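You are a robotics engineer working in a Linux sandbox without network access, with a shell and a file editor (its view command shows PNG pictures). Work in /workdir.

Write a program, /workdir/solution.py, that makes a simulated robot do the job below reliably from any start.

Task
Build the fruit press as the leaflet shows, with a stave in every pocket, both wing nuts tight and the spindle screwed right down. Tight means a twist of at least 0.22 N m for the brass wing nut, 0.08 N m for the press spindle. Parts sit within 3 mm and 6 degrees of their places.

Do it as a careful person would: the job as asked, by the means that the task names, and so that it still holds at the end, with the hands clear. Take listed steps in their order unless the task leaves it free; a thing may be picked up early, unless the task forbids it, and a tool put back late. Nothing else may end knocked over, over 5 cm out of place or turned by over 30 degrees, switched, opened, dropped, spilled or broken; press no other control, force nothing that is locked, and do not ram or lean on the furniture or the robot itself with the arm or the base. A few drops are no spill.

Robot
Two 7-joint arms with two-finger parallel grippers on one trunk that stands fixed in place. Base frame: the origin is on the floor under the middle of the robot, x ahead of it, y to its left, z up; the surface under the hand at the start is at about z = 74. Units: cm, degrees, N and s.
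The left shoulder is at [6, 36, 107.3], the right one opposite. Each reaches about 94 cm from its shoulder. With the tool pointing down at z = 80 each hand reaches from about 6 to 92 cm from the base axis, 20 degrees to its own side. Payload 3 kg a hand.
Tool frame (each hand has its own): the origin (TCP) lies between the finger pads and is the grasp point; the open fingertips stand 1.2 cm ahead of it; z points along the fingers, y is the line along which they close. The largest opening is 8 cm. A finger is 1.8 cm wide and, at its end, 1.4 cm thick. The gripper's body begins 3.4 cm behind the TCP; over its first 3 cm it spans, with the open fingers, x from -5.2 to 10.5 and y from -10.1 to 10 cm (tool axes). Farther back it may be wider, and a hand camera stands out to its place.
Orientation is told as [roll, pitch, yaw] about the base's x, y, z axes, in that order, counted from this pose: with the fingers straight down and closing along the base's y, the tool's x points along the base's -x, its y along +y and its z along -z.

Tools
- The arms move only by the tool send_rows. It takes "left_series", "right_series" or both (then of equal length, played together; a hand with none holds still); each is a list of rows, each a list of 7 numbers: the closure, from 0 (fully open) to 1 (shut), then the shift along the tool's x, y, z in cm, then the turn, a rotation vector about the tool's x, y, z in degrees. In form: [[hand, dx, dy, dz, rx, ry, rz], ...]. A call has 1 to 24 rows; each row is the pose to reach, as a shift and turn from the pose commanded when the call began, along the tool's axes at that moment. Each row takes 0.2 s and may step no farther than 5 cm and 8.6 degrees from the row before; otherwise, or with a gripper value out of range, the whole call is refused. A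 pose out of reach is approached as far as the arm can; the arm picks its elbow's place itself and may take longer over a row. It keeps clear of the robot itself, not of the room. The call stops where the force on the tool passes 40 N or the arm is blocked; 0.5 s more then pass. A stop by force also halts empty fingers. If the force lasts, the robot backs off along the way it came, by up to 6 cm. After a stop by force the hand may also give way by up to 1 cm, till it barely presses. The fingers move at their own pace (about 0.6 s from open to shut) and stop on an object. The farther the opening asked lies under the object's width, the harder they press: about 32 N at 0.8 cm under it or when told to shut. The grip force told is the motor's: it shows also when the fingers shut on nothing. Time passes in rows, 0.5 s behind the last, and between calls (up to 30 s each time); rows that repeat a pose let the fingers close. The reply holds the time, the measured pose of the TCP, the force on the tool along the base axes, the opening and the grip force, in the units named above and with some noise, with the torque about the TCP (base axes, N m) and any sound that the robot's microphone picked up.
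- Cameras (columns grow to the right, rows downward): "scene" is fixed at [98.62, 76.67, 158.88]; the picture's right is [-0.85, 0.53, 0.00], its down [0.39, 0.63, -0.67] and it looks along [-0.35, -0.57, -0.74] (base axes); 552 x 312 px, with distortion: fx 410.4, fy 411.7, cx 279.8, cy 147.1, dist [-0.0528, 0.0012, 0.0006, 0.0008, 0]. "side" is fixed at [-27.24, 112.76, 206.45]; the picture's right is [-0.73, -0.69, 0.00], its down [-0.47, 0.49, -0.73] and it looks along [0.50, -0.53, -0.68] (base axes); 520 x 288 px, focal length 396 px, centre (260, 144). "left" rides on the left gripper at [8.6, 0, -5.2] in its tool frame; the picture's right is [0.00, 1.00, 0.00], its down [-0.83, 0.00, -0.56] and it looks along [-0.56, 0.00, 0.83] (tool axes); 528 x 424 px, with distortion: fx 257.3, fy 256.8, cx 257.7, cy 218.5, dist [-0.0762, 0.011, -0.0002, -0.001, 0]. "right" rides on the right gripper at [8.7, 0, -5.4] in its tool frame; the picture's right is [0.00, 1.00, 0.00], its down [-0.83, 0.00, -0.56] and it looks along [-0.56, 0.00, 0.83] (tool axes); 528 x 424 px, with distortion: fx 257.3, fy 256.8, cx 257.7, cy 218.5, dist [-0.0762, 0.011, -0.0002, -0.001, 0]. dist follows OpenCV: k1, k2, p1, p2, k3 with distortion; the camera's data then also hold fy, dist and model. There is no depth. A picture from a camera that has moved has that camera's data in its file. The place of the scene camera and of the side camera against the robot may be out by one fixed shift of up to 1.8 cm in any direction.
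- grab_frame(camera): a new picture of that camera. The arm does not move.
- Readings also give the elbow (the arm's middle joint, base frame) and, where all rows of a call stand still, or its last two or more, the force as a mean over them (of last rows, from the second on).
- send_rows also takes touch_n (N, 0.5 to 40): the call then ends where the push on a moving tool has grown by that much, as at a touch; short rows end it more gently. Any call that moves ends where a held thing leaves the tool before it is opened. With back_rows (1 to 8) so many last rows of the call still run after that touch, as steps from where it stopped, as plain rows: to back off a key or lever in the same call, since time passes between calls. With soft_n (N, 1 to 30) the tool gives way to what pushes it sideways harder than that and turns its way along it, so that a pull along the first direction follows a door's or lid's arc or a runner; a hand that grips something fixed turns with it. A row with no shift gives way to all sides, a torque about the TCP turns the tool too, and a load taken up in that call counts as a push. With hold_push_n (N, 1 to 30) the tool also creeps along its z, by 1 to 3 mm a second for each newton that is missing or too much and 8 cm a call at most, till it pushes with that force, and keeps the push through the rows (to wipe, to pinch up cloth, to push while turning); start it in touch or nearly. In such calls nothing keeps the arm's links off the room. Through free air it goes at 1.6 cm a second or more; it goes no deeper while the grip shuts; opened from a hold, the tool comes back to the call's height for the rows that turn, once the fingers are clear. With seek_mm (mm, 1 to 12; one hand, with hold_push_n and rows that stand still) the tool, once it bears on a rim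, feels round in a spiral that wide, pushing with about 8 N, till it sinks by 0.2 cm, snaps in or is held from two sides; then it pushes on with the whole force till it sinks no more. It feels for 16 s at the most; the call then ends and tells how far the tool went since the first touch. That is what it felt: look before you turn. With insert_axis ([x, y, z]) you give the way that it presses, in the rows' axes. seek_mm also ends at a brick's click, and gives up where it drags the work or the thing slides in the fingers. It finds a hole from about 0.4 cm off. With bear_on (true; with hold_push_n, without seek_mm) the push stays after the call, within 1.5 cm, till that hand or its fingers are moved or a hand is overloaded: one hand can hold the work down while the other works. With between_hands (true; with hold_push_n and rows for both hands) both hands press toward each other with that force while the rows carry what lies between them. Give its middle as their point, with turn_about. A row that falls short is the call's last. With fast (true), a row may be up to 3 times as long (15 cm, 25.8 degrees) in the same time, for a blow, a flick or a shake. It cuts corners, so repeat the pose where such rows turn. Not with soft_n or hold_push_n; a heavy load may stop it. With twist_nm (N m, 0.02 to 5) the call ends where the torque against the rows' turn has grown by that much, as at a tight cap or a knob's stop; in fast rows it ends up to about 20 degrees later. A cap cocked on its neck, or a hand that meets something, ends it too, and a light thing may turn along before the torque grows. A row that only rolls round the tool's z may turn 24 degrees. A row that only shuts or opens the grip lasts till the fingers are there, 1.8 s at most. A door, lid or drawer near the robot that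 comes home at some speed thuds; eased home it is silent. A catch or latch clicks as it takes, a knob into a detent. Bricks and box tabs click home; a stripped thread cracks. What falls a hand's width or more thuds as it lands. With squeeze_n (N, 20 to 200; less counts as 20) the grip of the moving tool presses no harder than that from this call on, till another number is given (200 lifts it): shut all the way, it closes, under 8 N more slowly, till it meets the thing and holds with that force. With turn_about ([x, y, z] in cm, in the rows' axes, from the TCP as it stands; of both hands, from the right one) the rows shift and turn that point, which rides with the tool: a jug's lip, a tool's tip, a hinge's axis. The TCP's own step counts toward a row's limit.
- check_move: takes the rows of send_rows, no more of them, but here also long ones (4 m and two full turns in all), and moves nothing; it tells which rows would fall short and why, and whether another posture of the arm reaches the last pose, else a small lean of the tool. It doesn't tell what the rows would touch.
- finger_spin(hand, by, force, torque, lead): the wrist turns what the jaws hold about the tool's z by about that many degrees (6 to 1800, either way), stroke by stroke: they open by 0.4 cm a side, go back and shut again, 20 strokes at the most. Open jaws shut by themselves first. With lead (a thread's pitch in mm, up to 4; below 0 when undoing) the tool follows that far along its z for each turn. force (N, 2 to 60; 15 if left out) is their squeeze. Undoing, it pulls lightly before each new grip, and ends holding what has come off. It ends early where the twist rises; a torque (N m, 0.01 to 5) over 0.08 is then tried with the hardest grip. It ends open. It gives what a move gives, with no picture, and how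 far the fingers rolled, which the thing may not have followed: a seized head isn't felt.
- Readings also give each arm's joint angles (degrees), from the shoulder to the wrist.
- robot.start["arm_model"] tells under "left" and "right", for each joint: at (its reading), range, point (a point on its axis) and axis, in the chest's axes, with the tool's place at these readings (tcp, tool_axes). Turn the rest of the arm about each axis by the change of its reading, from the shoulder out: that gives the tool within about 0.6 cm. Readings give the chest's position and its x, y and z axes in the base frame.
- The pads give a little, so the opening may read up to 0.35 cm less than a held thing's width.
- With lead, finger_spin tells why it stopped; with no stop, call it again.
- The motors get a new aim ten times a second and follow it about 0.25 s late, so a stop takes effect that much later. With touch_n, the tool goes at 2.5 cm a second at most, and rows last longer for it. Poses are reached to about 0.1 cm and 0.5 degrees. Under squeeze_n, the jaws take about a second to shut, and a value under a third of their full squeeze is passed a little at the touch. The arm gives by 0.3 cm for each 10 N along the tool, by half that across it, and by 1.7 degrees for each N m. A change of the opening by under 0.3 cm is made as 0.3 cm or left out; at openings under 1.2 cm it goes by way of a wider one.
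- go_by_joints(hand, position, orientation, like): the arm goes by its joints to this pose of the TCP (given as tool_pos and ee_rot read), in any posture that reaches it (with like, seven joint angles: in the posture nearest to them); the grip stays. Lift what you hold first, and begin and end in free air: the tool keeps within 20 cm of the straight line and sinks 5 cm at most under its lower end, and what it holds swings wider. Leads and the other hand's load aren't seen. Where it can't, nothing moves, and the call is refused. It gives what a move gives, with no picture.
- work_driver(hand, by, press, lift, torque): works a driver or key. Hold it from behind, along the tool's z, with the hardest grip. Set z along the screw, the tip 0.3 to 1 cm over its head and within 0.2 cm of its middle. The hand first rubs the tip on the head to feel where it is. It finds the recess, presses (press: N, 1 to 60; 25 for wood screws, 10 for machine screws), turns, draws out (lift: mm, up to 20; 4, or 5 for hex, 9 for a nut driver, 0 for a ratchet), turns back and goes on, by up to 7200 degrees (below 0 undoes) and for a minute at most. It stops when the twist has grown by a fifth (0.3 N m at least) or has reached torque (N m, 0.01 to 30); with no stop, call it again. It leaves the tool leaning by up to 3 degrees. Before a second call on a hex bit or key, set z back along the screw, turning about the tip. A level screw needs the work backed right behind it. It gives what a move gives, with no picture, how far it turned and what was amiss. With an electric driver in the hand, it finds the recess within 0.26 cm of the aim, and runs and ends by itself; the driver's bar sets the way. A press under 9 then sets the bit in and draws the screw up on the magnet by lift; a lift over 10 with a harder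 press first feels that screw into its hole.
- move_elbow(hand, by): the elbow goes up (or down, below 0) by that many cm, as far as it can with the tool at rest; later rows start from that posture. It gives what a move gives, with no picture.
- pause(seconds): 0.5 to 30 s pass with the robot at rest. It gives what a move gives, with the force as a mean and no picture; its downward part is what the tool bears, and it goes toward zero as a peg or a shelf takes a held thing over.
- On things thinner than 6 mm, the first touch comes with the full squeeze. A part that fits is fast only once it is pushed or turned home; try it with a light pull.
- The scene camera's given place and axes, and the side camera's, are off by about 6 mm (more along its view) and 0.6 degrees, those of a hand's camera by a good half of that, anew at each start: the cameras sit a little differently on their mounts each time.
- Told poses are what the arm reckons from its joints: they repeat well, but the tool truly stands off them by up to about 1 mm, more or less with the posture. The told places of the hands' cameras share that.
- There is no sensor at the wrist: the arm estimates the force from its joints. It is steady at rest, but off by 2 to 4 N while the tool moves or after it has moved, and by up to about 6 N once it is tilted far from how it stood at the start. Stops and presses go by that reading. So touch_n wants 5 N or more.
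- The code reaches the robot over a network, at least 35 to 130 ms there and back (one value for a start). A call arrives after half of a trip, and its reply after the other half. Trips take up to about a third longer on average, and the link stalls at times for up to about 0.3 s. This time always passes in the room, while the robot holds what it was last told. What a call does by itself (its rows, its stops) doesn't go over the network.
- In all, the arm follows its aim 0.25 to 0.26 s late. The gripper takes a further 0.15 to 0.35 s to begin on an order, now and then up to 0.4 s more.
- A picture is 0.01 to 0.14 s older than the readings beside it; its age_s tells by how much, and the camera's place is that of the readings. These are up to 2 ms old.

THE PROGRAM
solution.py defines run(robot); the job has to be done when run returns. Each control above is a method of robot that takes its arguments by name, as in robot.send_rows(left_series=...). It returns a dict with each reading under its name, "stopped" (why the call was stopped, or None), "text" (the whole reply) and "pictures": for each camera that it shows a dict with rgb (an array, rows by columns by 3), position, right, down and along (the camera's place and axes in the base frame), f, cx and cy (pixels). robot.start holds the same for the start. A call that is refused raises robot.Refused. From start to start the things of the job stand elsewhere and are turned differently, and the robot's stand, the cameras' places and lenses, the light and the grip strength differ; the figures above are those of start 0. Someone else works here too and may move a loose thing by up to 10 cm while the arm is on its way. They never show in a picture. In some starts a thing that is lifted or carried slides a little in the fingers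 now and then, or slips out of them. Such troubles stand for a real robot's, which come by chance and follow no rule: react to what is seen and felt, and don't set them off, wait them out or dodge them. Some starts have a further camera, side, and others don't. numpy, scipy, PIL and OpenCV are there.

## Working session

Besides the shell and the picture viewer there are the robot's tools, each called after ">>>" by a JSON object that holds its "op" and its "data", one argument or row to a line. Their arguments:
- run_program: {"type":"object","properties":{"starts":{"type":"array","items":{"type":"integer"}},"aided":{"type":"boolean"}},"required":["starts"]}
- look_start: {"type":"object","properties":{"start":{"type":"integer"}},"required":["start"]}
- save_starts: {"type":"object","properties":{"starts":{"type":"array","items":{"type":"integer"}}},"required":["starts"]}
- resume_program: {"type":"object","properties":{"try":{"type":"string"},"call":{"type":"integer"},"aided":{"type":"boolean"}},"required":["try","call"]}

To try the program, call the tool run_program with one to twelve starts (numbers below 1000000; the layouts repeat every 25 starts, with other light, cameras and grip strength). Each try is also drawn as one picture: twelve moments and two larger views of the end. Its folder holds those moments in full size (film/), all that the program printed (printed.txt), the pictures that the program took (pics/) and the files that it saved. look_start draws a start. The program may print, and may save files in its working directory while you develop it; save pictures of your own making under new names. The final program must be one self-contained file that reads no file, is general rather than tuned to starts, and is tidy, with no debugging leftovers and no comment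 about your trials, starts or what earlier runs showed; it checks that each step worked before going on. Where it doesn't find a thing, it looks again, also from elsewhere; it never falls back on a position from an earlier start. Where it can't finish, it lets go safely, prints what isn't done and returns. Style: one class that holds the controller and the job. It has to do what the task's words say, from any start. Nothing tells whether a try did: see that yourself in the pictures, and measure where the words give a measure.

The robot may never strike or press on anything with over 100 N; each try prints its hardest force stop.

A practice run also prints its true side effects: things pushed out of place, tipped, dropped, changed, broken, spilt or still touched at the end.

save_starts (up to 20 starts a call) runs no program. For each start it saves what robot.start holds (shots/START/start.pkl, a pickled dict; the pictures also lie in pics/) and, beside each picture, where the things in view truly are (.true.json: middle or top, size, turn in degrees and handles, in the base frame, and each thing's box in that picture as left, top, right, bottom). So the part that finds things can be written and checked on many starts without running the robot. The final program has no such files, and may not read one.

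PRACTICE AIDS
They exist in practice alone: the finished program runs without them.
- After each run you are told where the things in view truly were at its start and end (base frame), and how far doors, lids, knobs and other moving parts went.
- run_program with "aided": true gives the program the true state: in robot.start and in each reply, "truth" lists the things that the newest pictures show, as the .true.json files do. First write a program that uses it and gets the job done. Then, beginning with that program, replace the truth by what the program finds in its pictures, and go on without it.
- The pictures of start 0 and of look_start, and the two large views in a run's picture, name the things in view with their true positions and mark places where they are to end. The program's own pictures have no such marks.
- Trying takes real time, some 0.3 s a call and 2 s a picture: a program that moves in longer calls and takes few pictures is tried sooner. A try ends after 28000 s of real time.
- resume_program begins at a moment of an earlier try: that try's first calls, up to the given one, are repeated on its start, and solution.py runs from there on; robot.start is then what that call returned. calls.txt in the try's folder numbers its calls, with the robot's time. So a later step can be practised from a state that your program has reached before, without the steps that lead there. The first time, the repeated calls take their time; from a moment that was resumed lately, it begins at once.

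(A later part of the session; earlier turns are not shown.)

```bash
cd /workdir; cat src/4_*.py src/5_*.py
```

```text
# ---------------------------------------------------------------- room for the hands

SHOULDERS = {"left": np.array([6.0, 36.0, 107.3]), "right": np.array([6.0, -36.0, 107.3])}
WRIST_MIDDLE, WRIST_RANGE = {"left": -45.0, "right": 45.0}, 152.0
WRIST_REACH, STROKE_END = 71.3, -110.0
MAP_CORNER, MAP_CELL, MAP_SHAPE = np.array([10.0, -95.0]), 0.2, (600, 950)
HAND = np.vstack([box_points((-2, -10.1, -5), (2, 10.1, -3.4), 0.55), box_points((-3.2, -10.1, -10), (3.2, 10.1, -5), 0.8),
                  box_points((-5.2, -3, -8), (-3.2, 3, -4.2), 0.7), box_points((3, -2.3, -9), (8.5, 2.3, -5), 0.7),
                  box_points((8.5, -2.3, -8), (10.6, 2.3, -4), 0.6), box_points((-4, -9.5, -16), (4, 9.5, -10), 0.8),
                  tube_points(4.8, 4.8, -26, -10, spacing=0.8)])


SEARCH = ((0, 0), (0, 0), (1, 0), (-1, 0), (0, 1), (0, -1), (1, 1), (-1, -1), (1, -1), (-1, 1), (2, 0), (-2, 0))


def cells(points):
    index = np.rint((points[..., :2] - MAP_CORNER) / MAP_CELL).astype(int)
    return index[..., 0].clip(0, MAP_SHAPE[0] - 1), index[..., 1].clip(0, MAP_SHAPE[1] - 1)


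def terrain_of(things):
    """Maps of the table: the things' heights with a slim and with a wide margin, and the distance to the nearest."""
    height = np.zeros(MAP_SHAPE, np.float32)
    for thing in things:
        points = transform(thing.pose, SOLIDS[thing.kind])
        np.maximum.at(height, cells(points), points[:, 2])
    slim, wide = (cv2.dilate(height, cv2.getStructuringElement(cv2.MORPH_ELLIPSE, (n, n))) for n in (3, 15))
    return SimpleNamespace(slim=np.maximum(slim, TABLE), wide=wide, costs={},
                           distance=cv2.distanceTransform(np.uint8(slim == 0), cv2.DIST_L2, 5) * MAP_CELL)


def wrist_of(hand, tool):
    """Where the wrist stands for a tool pose, and how far its last joint is from the middle of its range."""
    along = tool[:3, 2]
    flange = tool[:3, 3] - 20.7 * along
    outward = flange - SHOULDERS[hand]
    outward -= along * (outward @ along)
    outward /= np.linalg.norm(outward)
    roll = math.degrees(math.atan2(np.cross(outward, tool[:3, 0]) @ along, -outward @ tool[:3, 0]))
    return flange - 8.8 * outward, wrapped(roll - WRIST_MIDDLE[hand])


def slack(hand, tool):
    """How much farther the arm could stretch at a tool pose; below 0 where it can't take the pose."""
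    wrist, roll = wrist_of(hand, tool)
    stretch = np.linalg.norm(wrist - SHOULDERS[hand])
    return WRIST_REACH - stretch if abs(roll) < WRIST_RANGE and stretch > 24 else -99.0


def within_reach(hand, tool):
    """The tool pose, drawn in towards the shoulder as far as the arm needs it to be."""
    stretch = wrist_of(hand, tool)[0] - SHOULDERS[hand]
    return frame(-stretch * (1, 1, 0) * max(0.0, 1 - WRIST_REACH / np.linalg.norm(stretch))) @ tool


@functools.cache
def hand_points(gap):
    finger = np.vstack([box_points(low, high, 0.45) for low, high in finger_boxes(gap)])
    return np.vstack([finger, finger * (1, -1, 1), HAND])


def arm_points(hand, tool, gap):
    """Points on the fingers, the hand and the underside of the wrist and forearm."""
    wrist = wrist_of(hand, tool)[0]
    back = (SHOULDERS[hand] - wrist) / np.linalg.norm(SHOULDERS[hand] - wrist)
    along, across = (grid.reshape(-1, 1) for grid in np.meshgrid(np.arange(-4, 25.0), np.arange(-8, 9.0)))
    return np.vstack([transform(tool, hand_points(round(gap, 1))), wrist + along * back + across * np.cross(UP, back) - 5 * UP])


def awkwardness(hand, tool, gap, terrain):
    """A cost for putting the hand there from above: high when stretched or close to things, infinite when it can't."""
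    key = hand, gap, np.rint(100 * tool).astype(np.int32).tobytes()
    if key not in terrain.costs:
        terrain.costs[key] = effort(hand, tool, gap, terrain)
    return terrain.costs[key]


def effort(hand, tool, gap, terrain):
    spare = slack(hand, tool)
    if spare < 0 or tool[2, 2] > -0.6:
        return math.inf
    points = arm_points(hand, tool, gap)
    at = cells(points)
    if (points[:, 2] - terrain.slim[at]).min() < 0.12:
        return math.inf
    near = (points[:, 2] - terrain.wide[at] < 0.6).sum()
    outward = tool[:3, 2] @ heading(bearing(tool[:3, 3] - SHOULDERS[hand])) if spare > 15 else 0.0
    across = -tool[1, 3] * np.sign(SHOULDERS[hand][1])
    return (0.25 * max(0.0, 4 - spare) + 0.4 * math.log1p(near) + 0.5 * (wrist_of(hand, tool)[1] / WRIST_RANGE) ** 2
            + 4 * max(0.0, outward - 0.45) + max(0.0, across - 5) / 8)


def fitting_grasps(kind):
    """The holds that a part can be put into the press with; a threaded part is held along its axis, for the wrist to turn it."""
    grasps = grasps_of(kind)
    if kind == "hoop":
        return [grasp for grasp in grasps if grasp.width == 2.0]
    return [grasp for grasp in grasps if kind not in ("nut", "spindle") or lean_of(grasp.tool) < 1]


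@functools.cache
def grasps_of(kind):
    """The ways to hold a part: the tool's pose in its frame, the width held, the opening to come with, and a cost."""
    def leaning(position, yaws, pitches, width, opening, cost=0.0):
        return [SimpleNamespace(tool=tool_at(position, yaw, pitch), width=width, opening=opening, cost=cost + abs(pitch) / 15)
                for yaw in yaws for pitch in pitches]
    around, both = range(0, 360, 15), (0, 180)
    if kind == "pan":
        return leaning((0, 0, PAN_RIM + 0.05), range(15, 360, 30), (0, 10, 20, 30, -10, -20), 3.2, 3.2)
    if kind == "drain":
        return leaning((0, 0, 2.1), around, (0, 12, 22, 30, 36, -12), 3.56, 5.6)
    if kind == "plate":
        return leaning((0, 0, 4.9), around, (0, 12, 22, 32, 42, 48, -12), 2.4, 4.8)
    if kind == "hoop":
        lugs = [grasp for x in (7.55, -7.55) for yaw in both
                for grasp in leaning((x, 0, 1.5), (yaw,), (0, 12, 22, 32, -12), 2.0, 3.8, 0.0 if (x > 0) == (yaw == 0) else 1.5)]
        return lugs + [grasp for angle in range(0, 360, 15) if abs(wrapped(angle, 180)) >= 30
                       for grasp in leaning(5.62 * heading(angle) + 1.55 * UP, (angle + 90, angle - 90), (0, 15, 30), 1.55, 3.6, 1.0)]
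    if kind == "beam":
        return leaning((0, 0, 1.7), both, (0, 12, 22, 32, 42, -12), 3.2, 5.4)
    if kind == "stave":
        return leaning((0, 0, STAVE - 0.3), both, (0,), 0.9, 3.4)
    if kind == "nut":
        return (leaning((0, 0, NUT_GRIP), both, (0,), 1.7, 3.2) + leaning((0, 0, NUT_GRIP), (20, -20, 160, 200), (0,), 1.7, 3.4, 0.8)
                + leaning((0, 0, 2.1), (90, -90), (0, 15, 30, -15), 3.4, 4.8, 1.5))
    if kind == "spindle":
        lying = leaning((0, 2.1, 1.63), (-90,), (40,), 2.4, 4.4, -2)
        lying += [grasp for y, width in ((1.7, 2.4), (3.3, 1.3)) for yaw, pitches in ((90, (0, 15, 30)), (-90, (0, -12)))
                  for grasp in leaning((0, y, 1.62), (yaw,), pitches, width, width + 1.4, y / 2)]
        lying += [grasp for x in (2.7, -2.7) for grasp in leaning((x, 0, 1.62), both, (0,), 1.2, 2.6, 2.5)]
        for grasp in lying:
            grasp.tool = inverse(SPINDLE_LYING) @ grasp.tool
        return leaning((0, 0, SPINDLE_GRIP), both, (0,), 2.4, 4.6) + lying
    raise KeyError(kind)


class PressBuilder:
    """Moves the arms, keeps track of the things on the table and does the job.

    A step that finds that something went wrong raises RuntimeError; it is then tried again from a new look.
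    """

    def __init__(self, robot):
        self.robot, self.reading = robot, robot.start
        self.aim = {hand: self.tool(hand) for hand in SHOULDERS}
        self.opening = {hand: 8.0 for hand in SHOULDERS}
        self.lens = {hand: SimpleNamespace(place=transform(inverse(self.tool(hand)), robot.start["pictures"][hand]["position"]),
                                           mount=np.zeros(6), table_hue=None) for hand in SHOULDERS}
        self.things = {}
        self.load = None
        self.front = self.sides = None

    # ------------------------------------------------------------ arms

    def tool(self, hand):
        axes = Rotation.from_euler("xyz", self.reading[hand + "_ee_rot"], degrees=True).as_matrix()
        return frame(self.reading[hand + "_tool_pos"], axes @ TOOL_DOWN)

    def gap(self, hand):
        return self.reading[hand + "_finger_gap"]

    def send(self, hand, steps, **options):
        """One call of rows, given as poses in the frame of the present aim; returns why it stopped."""
        rows = [[1 - self.opening[hand] / 8, *step[:3, 3].tolist(), *rotvec(step).tolist()] for step in steps]
        self.reading = self.robot.send_rows(**{hand + "_series": rows}, **options)
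        return self.reading["stopped"] or ("out of reach" if "out of reach" in self.reading["text"] else None)

    def follow(self, hand, poses, free=True, **options):
        """Takes the tool through closely spaced poses; returns why it stopped early, or None.

        In free air half of the error that remains is taken into the aim, so that the next move makes up for it.
        """
        while poses:
            start = self.aim[hand]
            steps = [inverse(start) @ pose for pose in poses[:24]]
            count = next((k for k, step in enumerate(steps) if np.linalg.norm(rotvec(step)) > 100), len(steps))
            stopped = self.send(hand, steps[:count], **options)
            reached, poses = poses[count - 1], poses[count:]
            if not stopped:
                self.aim[hand] = between(reached, self.tool(hand), 0.5) if free else reached
            elif "touch_n" in options and apart(start, reached) < 0.2:
                self.aim[hand] = raised(reached, self.tool(hand)[2, 3] - reached[2, 3])
            else:
                self.aim[hand] = self.tool(hand)
            self.check_load(hand)
            if stopped:
                return stopped
        return None

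    def check_load(self, hand):
        if self.load and self.load.hand == hand and self.gap(hand) < self.load.gap - 0.35:
            name, self.load = self.load.name, None
            self.lose(name, f"the {name} slipped out of the fingers")

    def path(self, hand, start, end, step=4.4):
        """Poses from start to end along a straight line, turning the way round that the wrist allows."""
        def wrist_yaw(pose):
            natural = bearing(pose[:3, 3] - SHOULDERS[hand]) + WRIST_MIDDLE[hand] + wrist_of(hand, pose)[1]
            return natural + wrapped(yaw_of(pose) - natural)
        first, last = wrist_yaw(start), wrist_yaw(end)
        level = [frame(pose[:3, 3], rotation(-UP * yaw) @ pose[:3, :3]) for pose, yaw in ((start, first), (end, last))]
        turn = math.hypot(last - first, np.linalg.norm(rotvec(level[1] @ inverse(level[0]))))
        count = max(1, math.ceil(np.linalg.norm(end[:3, 3] - start[:3, 3]) / step), math.ceil(turn / 7))
        return [nudged(between(*level, share), np.r_[0, 0, 0, UP * (first + share * (last - first))])
                for share in np.arange(1, count + 1) / count]

    def move(self, hand, pose, step=4.4, **options):
        return self.follow(hand, self.path(hand, self.aim[hand], pose, step), **options)

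    def settle(self, hand, pose, lever=0.0, within=0.045):
        """Goes to a nearby pose and corrects till a point that far ahead of the TCP is where it should be."""
        for _ in range(4):
            if self.move(hand, pose):
                raise RuntimeError("the hand was stopped on its way")
            miss = transform(self.tool(hand), UP * lever) - transform(pose, UP * lever)
            if np.linalg.norm(miss[:2]) < within:
                break

    def lower(self, hand, pose, force=8, step=0.25):
        """Goes straight down towards the pose till it touches; returns how far above it the tool stands."""
        self.move(hand, pose, step, free=False, touch_n=force)
        return self.tool(hand)[2, 3] - pose[2, 3]

    def roll(self, hand, angle, step=23, **options):
        """Turns the tool about its own axis, clockwise as it looks; tells whether it was stopped."""
        count = max(1, math.ceil(abs(angle) / step))
        rows = [[1 - self.opening[hand] / 8, 0, 0, 0, 0, 0, angle * k / count] for k in range(1, count + 1)]
        self.reading = self.robot.send_rows(**{hand + "_series": rows}, **options)
        self.aim[hand] = self.tool(hand) if self.reading["stopped"] else self.aim[hand] @ upright(yaw=angle)
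        return bool(self.reading["stopped"])

    def grip(self, hand, opening):
        self.opening[hand] = min(opening, 8.0)
        self.send(hand, [np.eye(4)])
        return self.gap(hand)

    def headroom(self, hand, tool, terrain):
        """How far the hand and its load are above everything near them."""
        points = arm_points(hand, tool, max(self.opening[hand], self.gap(hand)))
        if self.load and self.load.hand == hand:
            points = np.vstack([points, transform(tool @ self.load.hold, SOLIDS[self.things[self.load.name].kind][::7])])
        return (points[:, 2] - np.maximum(terrain.wide[cells(points)], TABLE)).min()

    def travel(self, hand, goal):
        """Up, across above everything on the way, and down to the goal."""
        self.park("left" if hand == "right" else "right")
        self.go(hand, goal)

    def go(self, hand, goal):
        terrain = self.terrain()
        for _ in range(3):
            start = self.aim[hand]
            way = [start] + self.path(hand, start, goal)
            for _ in range(2):
                needed = max(pose[2, 3] + 2.0 - self.headroom(hand, pose, terrain) for pose in way)
                way = [within_reach(hand, raised(pose, max(0.0, needed - pose[2, 3]))) for pose in way]
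            across = [pose for a, b in zip(way, way[1:]) for pose in self.path(hand, a, b, 4.6)]
            poses = self.path(hand, start, way[0]) + way[:1] + across + way[-1:] + self.path(hand, way[-1], goal)
            stopped = self.follow(hand, poses)
            if not stopped:
                return
            if stopped != "out of reach":
                break
        raise RuntimeError(f"the {hand} hand was stopped on its way: {stopped}")

    def park(self, hand):
        rest = tool_at((40, SHOULDERS[hand][1] * 1.35, 103), 0)
        if apart(self.aim[hand], rest) > 1:
            self.go(hand, rest)
```

```bash
cd /workdir; cat src/6_*.py src/7_*.py
```

```text
    # ------------------------------------------------------------ eyes

    def known(self, *without):
        """The things on the table and in the press, apart from those named."""
        return [thing for name, thing in self.things.items() if name not in without and not (self.load and self.load.name == name)]

    def terrain(self, *without):
        return terrain_of(self.known(*without))

    def cover(self, near, *without):
        """Points on whatever may hide something near a pose from a camera."""
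        points = [transform(thing.pose, SOLIDS[thing.kind]) for thing in self.known("leaflet", *without) if apart(thing.pose, near) < 24]
        if self.load and self.load.name not in without:
            points.append(transform(self.tool(self.load.hand) @ self.load.hold, SOLIDS[self.things[self.load.name].kind]))
        return np.vstack(points) if points else None

    def look(self, hand):
        self.send(hand, [np.eye(4)])
        self.check_load(hand)
        picture = self.robot.grab_frame(camera=hand)["pictures"][hand]
        return make_view(picture, self.lens[hand], self.tool(hand), self.gap(hand))

    def look_at(self, hand, point, distance=24.0, turn=0.0, aside=0.0, pitches=(12, 0, -10, -20, -30)):
        """A picture of a point from the side that is turned so far from the shoulder's; None if the arm can't get there."""
        terrain = self.terrain()
        for pitch in pitches:
            tool = tool_at(point, bearing(point - SHOULDERS[hand]) + turn, pitch)
            tool = tool @ frame((0, aside, 0) - CAMERA - distance * CAMERA_AXIS)
            tool = raised(tool, max(0.0, 2.0 - self.headroom(hand, tool, terrain)))
            if slack(hand, tool) > 0.5:
                self.travel(hand, tool)
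                return self.look(hand)
        return None

    def overview(self, sway=0.0):
        """Two pictures of the table from each hand; the sway moves the places that they are taken from."""
        views = []
        for hand, side in (("right", -1), ("left", 1)):
            for camera, pitch in (((50 + sway, side * (20 - sway), 120 - sway), 14), ((62 - sway, side * (42 + sway), 116), 8)):
                self.travel(hand, tool_at(camera, 0, pitch) @ frame(-CAMERA))
                views.append(self.look(hand))
            if self.lens[hand].table_hue is None:
                self.lens[hand].table_hue = table_hue(views[-2:])
        return views

    def close_views(self, point, distance=24.0, count=2):
        """Pictures of a point from different sides, taken by the nearer hand if it is free."""
        views = []
        for hand in sorted(SHOULDERS, key=lambda hand: np.linalg.norm(point - SHOULDERS[hand]) + 30 * bool(self.load and self.load.hand == hand)):
            for turn in np.sign(WRIST_MIDDLE[hand]) * np.array([-15, 60, 20]):
                views += filter(None, [self.look_at(hand, point, distance, turn)])
                if len(views) == count:
                    return views
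        return views

    def note(self, name, kind, pose, carrier=None):
        self.things[name] = SimpleNamespace(name=name, kind=kind, pose=pose, carrier=carrier, lost=False)

    def lose(self, name, trouble):
        self.things[name].lost = True
        raise RuntimeError(trouble)

    def fitted(self, name):
        return self.things[name].carrier == "pan"

    def riders(self, name):
        return [thing for thing in self.things.values() if thing.carrier == name]

    def shift(self, name, pose):
        """Notes a new pose of a thing and of all that stands in it."""
        for thing in self.riders(name):
            thing.pose = pose @ inverse(self.things[name].pose) @ thing.pose
        self.things[name].pose = pose

    def candidates(self, name, kind, views, around=None):
        """Where the pictures seem to show a thing, near a point or anywhere on the table, the likeliest first."""
        region = (self.front - 1, 103, -72, 68)
        if around is not None:
            region = (max(region[0], around[0] - 14), around[0] + 14, around[1] - 14, around[1] + 14)
        others = [thing for thing in self.known(name) if thing.carrier != name and not thing.lost]
        distance, matches = terrain_of(others).distance, []
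        staves = [transform(thing.pose, SOLIDS["stave"]) for thing in others if thing.kind == "stave"]
        cover = np.vstack(staves) if staves else None
        for pattern in ("lying spindle", "standing spindle") if kind == "spindle" else (kind,):
            for score, pose in detect(views, pattern, region, 3, lambda at: distance[cells(at)] >= ROOM.get(pattern, 0), cover=cover):
                if pattern == "lying spindle":
                    pose = pose @ SPINDLE_LYING
                elif pattern == "standing spindle" and apart(pose, self.things["block"].pose) < 1.5:
                    pose = raised(pose, BLOCK_TOP - HUB_BOTTOM)
                matches.append((score, pose))
        return [pose for score, pose in sorted(matches, key=lambda match: -match[0])[:4]]

    def survey(self):
        """Finds every thing: the large ones in an overview, so that they can't be taken for small ones, then those from near by."""
        views = self.overview()
        self.front, self.things = table_front(views), {}
        for kind in ("pan", "leaflet", "beam", "hoop", "rack", "plate", "block", "drain"):
            if kind == "leaflet":
                pose = detect(views, kind, (self.things["pan"].pose[0, 3] + 8, 115, -30, 45), yaws=np.arange(-14, 15, 2))[0][1]
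            else:
                pose = self.candidates(kind, kind, views)[0]
            self.note(kind, kind, pose)
            for k, slot in enumerate(SLOTS if kind == "rack" else ()):
                self.note(f"stave {k + 1}", "stave", pose @ slot, "rack")
        block = self.things["block"].pose
        views += self.close_views(transform(block, UP * 2), 28)
        for name in ("first nut", "second nut", "spindle"):
            self.note(name, name.split()[-1], block)
            self.find(name, views)
        across = np.concatenate([transform(thing.pose, SOLIDS[thing.kind])[:, 1] for thing in self.known()])
        self.sides = across.min() - 2, across.max() + 2

    def inspect(self, name, count=1):
        """Measures a thing from near by; tells whether it is where it was last seen."""
        thing = self.things[name]
        middle = transform(thing.pose, (SOLIDS[thing.kind].min(0) + SOLIDS[thing.kind].max(0)) / 2)
        views = self.close_views(middle, 18 + SOLIDS[thing.kind][:, 0].max() / 2, count)
        return bool(views) and self.measure(name, views)

    def find(self, name, views=None):
        """Looks for a thing round the place where it was last seen, then all over the table."""
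        thing = self.things[name]
        last = thing.pose
        for attempt in range(4):
            around = None if attempt % 2 or views else last[:3, 3]
            views = views or (self.overview(2.0 * attempt) if around is None else self.close_views(around, 30 + 2 * attempt))
            for pose in self.candidates(name, thing.kind, views, around):
                if thing.kind == "rack":
                    pose = pose @ upright(yaw=180 * (abs(wrapped(yaw_of(pose) - yaw_of(last))) > 90))
                self.shift(name, pose)
                if self.inspect(name):
                    thing.lost = False
                    return
            self.shift(name, last)
            views = None
        self.lose(name, f"the {name} is nowhere to be seen")

    def empty_pockets(self):
        filled = [thing.pose for thing in self.riders("pan") if thing.kind == "stave"]
        return [k for k in range(12) if all(apart(self.things["pan"].pose @ POCKETS[k], pose) > 1 for pose in filled)]

    def fit_pan(self, views, mount_spread=None):
        """Measures the pan where it was last seen; tells whether it is there."""
        pan, spread, empty = self.things["pan"].pose, (1, 1, 0, 0, 0, 4), self.empty_pockets()
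        cover = self.cover(pan, "pan")

        def shape(eye):
            sharp = [(pan_edges(empty), "R"), (post_edges(eye, not self.fitted("beam")), "any")]
            return sharp if len(empty) > 6 else sharp + edges_of("pan", eye)
        for rough in (False, True) if mount_spread is None else (True,):
            pose = pan
            if rough:
                pose, _, mount = fit(views, lambda eye: edges_of("pan", eye), pan, spread, (16, 11, 7, 4, 3), cover=cover, mount_spread=mount_spread)
                if mount_spread is not None:
                    views[0].lens.mount = mount
            pose, share, mount = fit(views, shape, pose, spread, (3, 2.5, 2, 1.5), cover=cover, mount_spread=mount_spread)
            if share > 0.72:
                self.shift("pan", pose)
                if mount_spread is not None:
                    views[0].lens.mount = mount
                return True
        return False

    def calibrate(self, hand):
        """Finds how the hand's camera sits on its mount, from pictures of the pan taken all round."""
        middle, way = transform(self.things["pan"].pose, UP * PAN_RIM), np.sign(WRIST_MIDDLE[hand])
        views = [self.look_at(hand, middle, distance, way * turn, aside, pitches)
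                 for turn, distance, aside, pitches in ((-85, 24, 0, (12, 0)), (0, 23, 10, (0, -10, -20)), (0, 27, -10, (0, -10, -20)),
                                                        (85, 24, 0, (12, 0)), (170, 23, 9, (15, 25)), (170, 26, -9, (25, 15)))]
        views = [view for view in views if view]
        if len(views) < 3 or not self.fit_pan(views, (0.5, 0.5, 0.7, 0.5, 0.5, 0.5)):
            raise RuntimeError("the pan is not where it was seen")

    def measure(self, name, views, reaches=(12, 8, 5, 3, 2, 1.5)):
        """Measures a thing on the table where it was last seen; tells whether it is there."""
        thing = self.things[name]
        if thing.kind in ("pan", "spindle"):
            return self.fit_pan(views) if thing.kind == "pan" else self.measure_spindle(views)
        slots = [inverse(thing.pose) @ stave.pose for stave in self.riders(name) if stave.kind == "stave"]

        def shape(eye):
            staves = [placed(slot, outline(STAVE_CORNERS, transform(inverse(slot), eye))) for slot in slots]
            return edges_of(thing.kind, eye) + [(edges[edges[:, 2] > RACK_TOP + 0.5], "yellow") for edges in staves]
        turn = 0 if thing.kind in ("drain", "plate") else 8
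        pose, share, _ = fit(views, shape, thing.pose, (1, 1, 0, 0, 0, turn), reaches, cover=self.cover(thing.pose, name))
        if share > 0.45:
            self.shift(name, pose)
        return share > 0.45

    def confirm(self, name, view):
        if not self.measure(name, [view]):
            self.lose(name, f"the {name} is not where it was seen")

    def measure_spindle(self, views):
        """The spindle either stands or lies on its hub, with either end of its handle down."""
        thing = self.things["spindle"]
        lying, cover = lean_of(thing.pose) > 45, self.cover(thing.pose, "spindle")
        hub = upright(z=HANDLE - 1)
        spread = (0.6, 0.02, 0.6, 0.3, 6, 3) if lying else (0.6, 0.6, 0.05, 1.5, 1.5, 10)

        def shape(eye):
            return [(placed(inverse(hub), edges), name) for edges, name in edges_of("spindle", transform(hub, eye))]
        pose, share, _ = max((fit(views, shape, thing.pose @ hub @ upright(yaw=roll), spread, reaches, thing.pose[:3, :3], cover)
                              for roll in (-9, 0, 9) for reaches in ((5, 4, 3, 2), (12, 8, 5, 3, 2))), key=lambda result: result[1])
        if share > 0.45 and lying:
            thing.pose = upright(*transform(pose, UP)[:2], TABLE, bearing(pose[:3, 2]) + 90) @ SPINDLE_LYING
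        elif share > 0.45:
            thing.pose = pose @ inverse(hub)
        return share > 0.45

    def measure_load(self, view):
        """Measures how the part sits in the fingers; tells whether it was seen."""
        load = self.load
        kind, hold = self.things[load.name].kind, load.hold

        def shape(eye):
            return [(placed(hold, edges), name) for edges, name in edges_of(kind, transform(inverse(hold), eye))]
        pose, share, _ = max((fit([view], shape, view.tool, (0.3, 0.08, 0.12, 0.5, 3, 0.7), reaches, view.tool[:3, :3])
                              for reaches in ((7, 5, 3, 2), (18, 13, 9, 7, 5, 3, 2))), key=lambda result: result[1])
        if share > 0.45:
            load.hold = inverse(view.tool) @ pose @ hold
        return share > 0.45

    # ------------------------------------------------------------ handling

    def plan(self, name, goals, grasps=None, pose=None, terrain=None):
        """The easiest way to take a thing from its pose to one of the goals, or None."""
        thing, terrain = self.things[name], terrain or self.terrain(name)
        pose = thing.pose if pose is None else pose
        picks = [(grasp.cost + awkwardness(hand, pose @ grasp.tool, grasp.opening, terrain), hand, grasp)
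                 for hand in SHOULDERS for grasp in grasps or grasps_of(thing.kind)]
        best = SimpleNamespace(cost=math.inf)
        for cost, hand, grasp in sorted(picks, key=lambda pick: pick[0]):
            if cost >= best.cost:
                break
            for goal in goals:
                total = cost + awkwardness(hand, goal @ grasp.tool, grasp.width + 0.7, terrain)
                if total < best.cost:
                    best = SimpleNamespace(cost=total, hand=hand, grasp=grasp, goal=goal)
        return best if best.cost < math.inf else None

    def takeable(self, name, terrain):
        thing = self.things[name]
        return any(awkwardness(hand, thing.pose @ grasp.tool, grasp.opening, terrain) < math.inf
                   for grasp in grasps_of(thing.kind) for hand in SHOULDERS)

    def take(self, name, plan):
        """Looks at the thing from just above its grasp, then grips it."""
        thing, hand, grasp = self.things[name], plan.hand, plan.grasp
        self.opening[hand] = 8.0
        self.travel(hand, raised(thing.pose @ grasp.tool, 6.5))
        self.confirm(thing.carrier if thing.kind == "stave" else name, self.look(hand))
        tool = thing.pose @ grasp.tool
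        self.opening[hand] = grasp.opening
        self.move(hand, raised(tool, 3))
        if self.lower(hand, tool, 10, 0.5) > 0.3:
            self.move(hand, raised(tool, 7))
            raise RuntimeError(f"the hand met something above the {name}")
        self.settle(hand, tool, within=0.07)
        if abs(self.grip(hand, 0) - grasp.width + 0.1) > 0.35:
            self.grip(hand, grasp.opening)
            self.move(hand, raised(tool, 7))
            self.lose(name, f"the fingers missed the {name}")
        hold = inverse(self.tool(hand)) @ thing.pose
        hold[1, 3] = inverse(grasp.tool)[1, 3]
        self.load, thing.carrier = SimpleNamespace(name=name, hand=hand, hold=hold, gap=self.gap(hand)), None
        self.move(hand, raised(tool, 2.5), 0.8)

    def let_go(self, rise=4.0):
        """Opens the fingers a little and takes the hand straight up."""
        load, self.load = self.load, None
        self.things[load.name].pose = self.tool(load.hand) @ load.hold
        self.grip(load.hand, load.gap + 0.8)
        self.move(load.hand, raised(self.aim[load.hand], rise), 1.5)

    def free_spots(self, name, terrain):
        """Poses on the table with room for a thing as it lies, the handiest first."""
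        thing = self.things[name]
        points = transform(thing.pose, SOLIDS[thing.kind])[:, :2]
        middle = (points.min(0) + points.max(0)) / 2
        radius = np.linalg.norm(points - middle, axis=1).max()
        spots = np.array([(x, y) for x in np.arange(self.front + radius + 2, 88, 4.0)
                          for y in np.arange(self.sides[0] + radius, self.sides[1] - radius, 4.0)])
        room = terrain.distance[cells(spots)] - radius
        stretch = np.hypot(spots[:, 0] - SHOULDERS["left"][0], abs(spots[:, 1]) - SHOULDERS["left"][1])
        cost = 4 * np.maximum(8 - room, 0) + 4 * np.maximum(stretch - 70, 0) + np.linalg.norm(spots - middle, axis=1)
        turns = (0,) if SYMMETRY.get(thing.kind) == 0 else range(0, SYMMETRY.get(thing.kind, 360), 45)
        return [upright(*spots[k], 0, turn) @ upright(*-middle) @ thing.pose
                for k in np.argsort(cost) if room[k] > 1.5 and stretch[k] < 78 for turn in turns]

    def set_down(self, goal):
        """Puts the load on the table."""
        hand = self.load.hand
        self.travel(hand, raised(goal @ inverse(self.load.hold), 2.0))
        self.lower(hand, raised(goal @ inverse(self.load.hold), -0.8), 6)
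        name = self.load.name
        self.let_go()
        self.things[name].pose = goal

    def put_back(self):
        if self.load:
            self.set_down(self.things[self.load.name].pose)

    def fetch(self, name, goals, grasps=None):
        """Takes a thing so that it can be brought to one of the goals, and returns that goal.

        Where no such hold can be had, it first moves the thing to a better place.
        """
        if self.load and self.load.name == name:
            terrain, release = self.terrain(), inverse(self.load.hold)
            costs = [awkwardness(self.load.hand, goal @ release, self.load.gap + 0.8, terrain) for goal in goals]
            if min(costs) < math.inf:
                return goals[np.argmin(costs)]
        self.put_back()
        plan = self.plan(name, goals, grasps)
        if plan is None and self.bring_near(name, goals, grasps):
            plan = self.plan(name, goals, grasps)
        if plan is None:
            raise RuntimeError(f"the {name} can't be reached")
        self.take(name, plan)
        return plan.goal

    def bring_near(self, name, goals, grasps, later=None):
        """Moves a thing to where it can be taken to a goal, with the table as it is or will be later; tells whether it could."""
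        now, choices = self.terrain(name), []
        for count, spot in enumerate(self.free_spots(name, later or now)[:800] if self.takeable(name, now) else ()):
            onward = self.plan(name, goals or [spot], grasps, spot, later or now)
            plan = onward and self.plan(name, [spot], terrain=now)
            if plan:
                choices.append((plan.cost + onward.cost + count / 60, count, plan))
            if choices and count > choices[0][1] + 40:
                break
        if choices:
            plan = min(choices)[2]
            self.take(name, plan)
            self.set_down(plan.goal)
        return bool(choices)

    def present(self, base, seat, height, aside=(0, 0, 0)):
        """Brings the load above its seat in the base's frame, and measures both the load and the base from there."""
        hand, pose = self.load.hand, self.things[base].pose
        above, stands = raised(pose @ seat @ inverse(self.load.hold), height), []
        outward = heading(yaw_of(above) + 180)
        for side in (1, -1, 0):
            tool = frame(side * pose[:3, :3] @ aside) @ above
            beyond = (transform(tool, CAMERA) - pose[:3, 3]) @ outward
            stands.append(frame(outward * max(0.0, 7 - beyond) * (base == "pan")) @ tool)
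        self.travel(hand, next((tool for tool in stands if slack(hand, tool) > 0.5), above))
        view = self.look(hand)
        if not self.measure_load(view):
            raise RuntimeError(f"the {self.load.name} is not seen in the fingers")
        self.confirm(base, view)

    def insert(self, goal, depth, force):
        """Lowers the load into a close fit of that depth; tells whether it went in, and draws it back if not."""
        hand, tool = self.load.hand, goal @ inverse(self.load.hold)
        self.travel(hand, raised(tool, depth + 2.0))
        self.settle(hand, raised(tool, depth + 0.3), self.load.hold[2, 3])
        left = self.lower(hand, raised(tool, -0.3), force) - 0.3
        if left > min(0.6, depth / 2):
            self.move(hand, raised(self.aim[hand], max(0.0, depth - left) + 1.0), 0.5, free=False)
        return left <= min(0.6, depth / 2)
```

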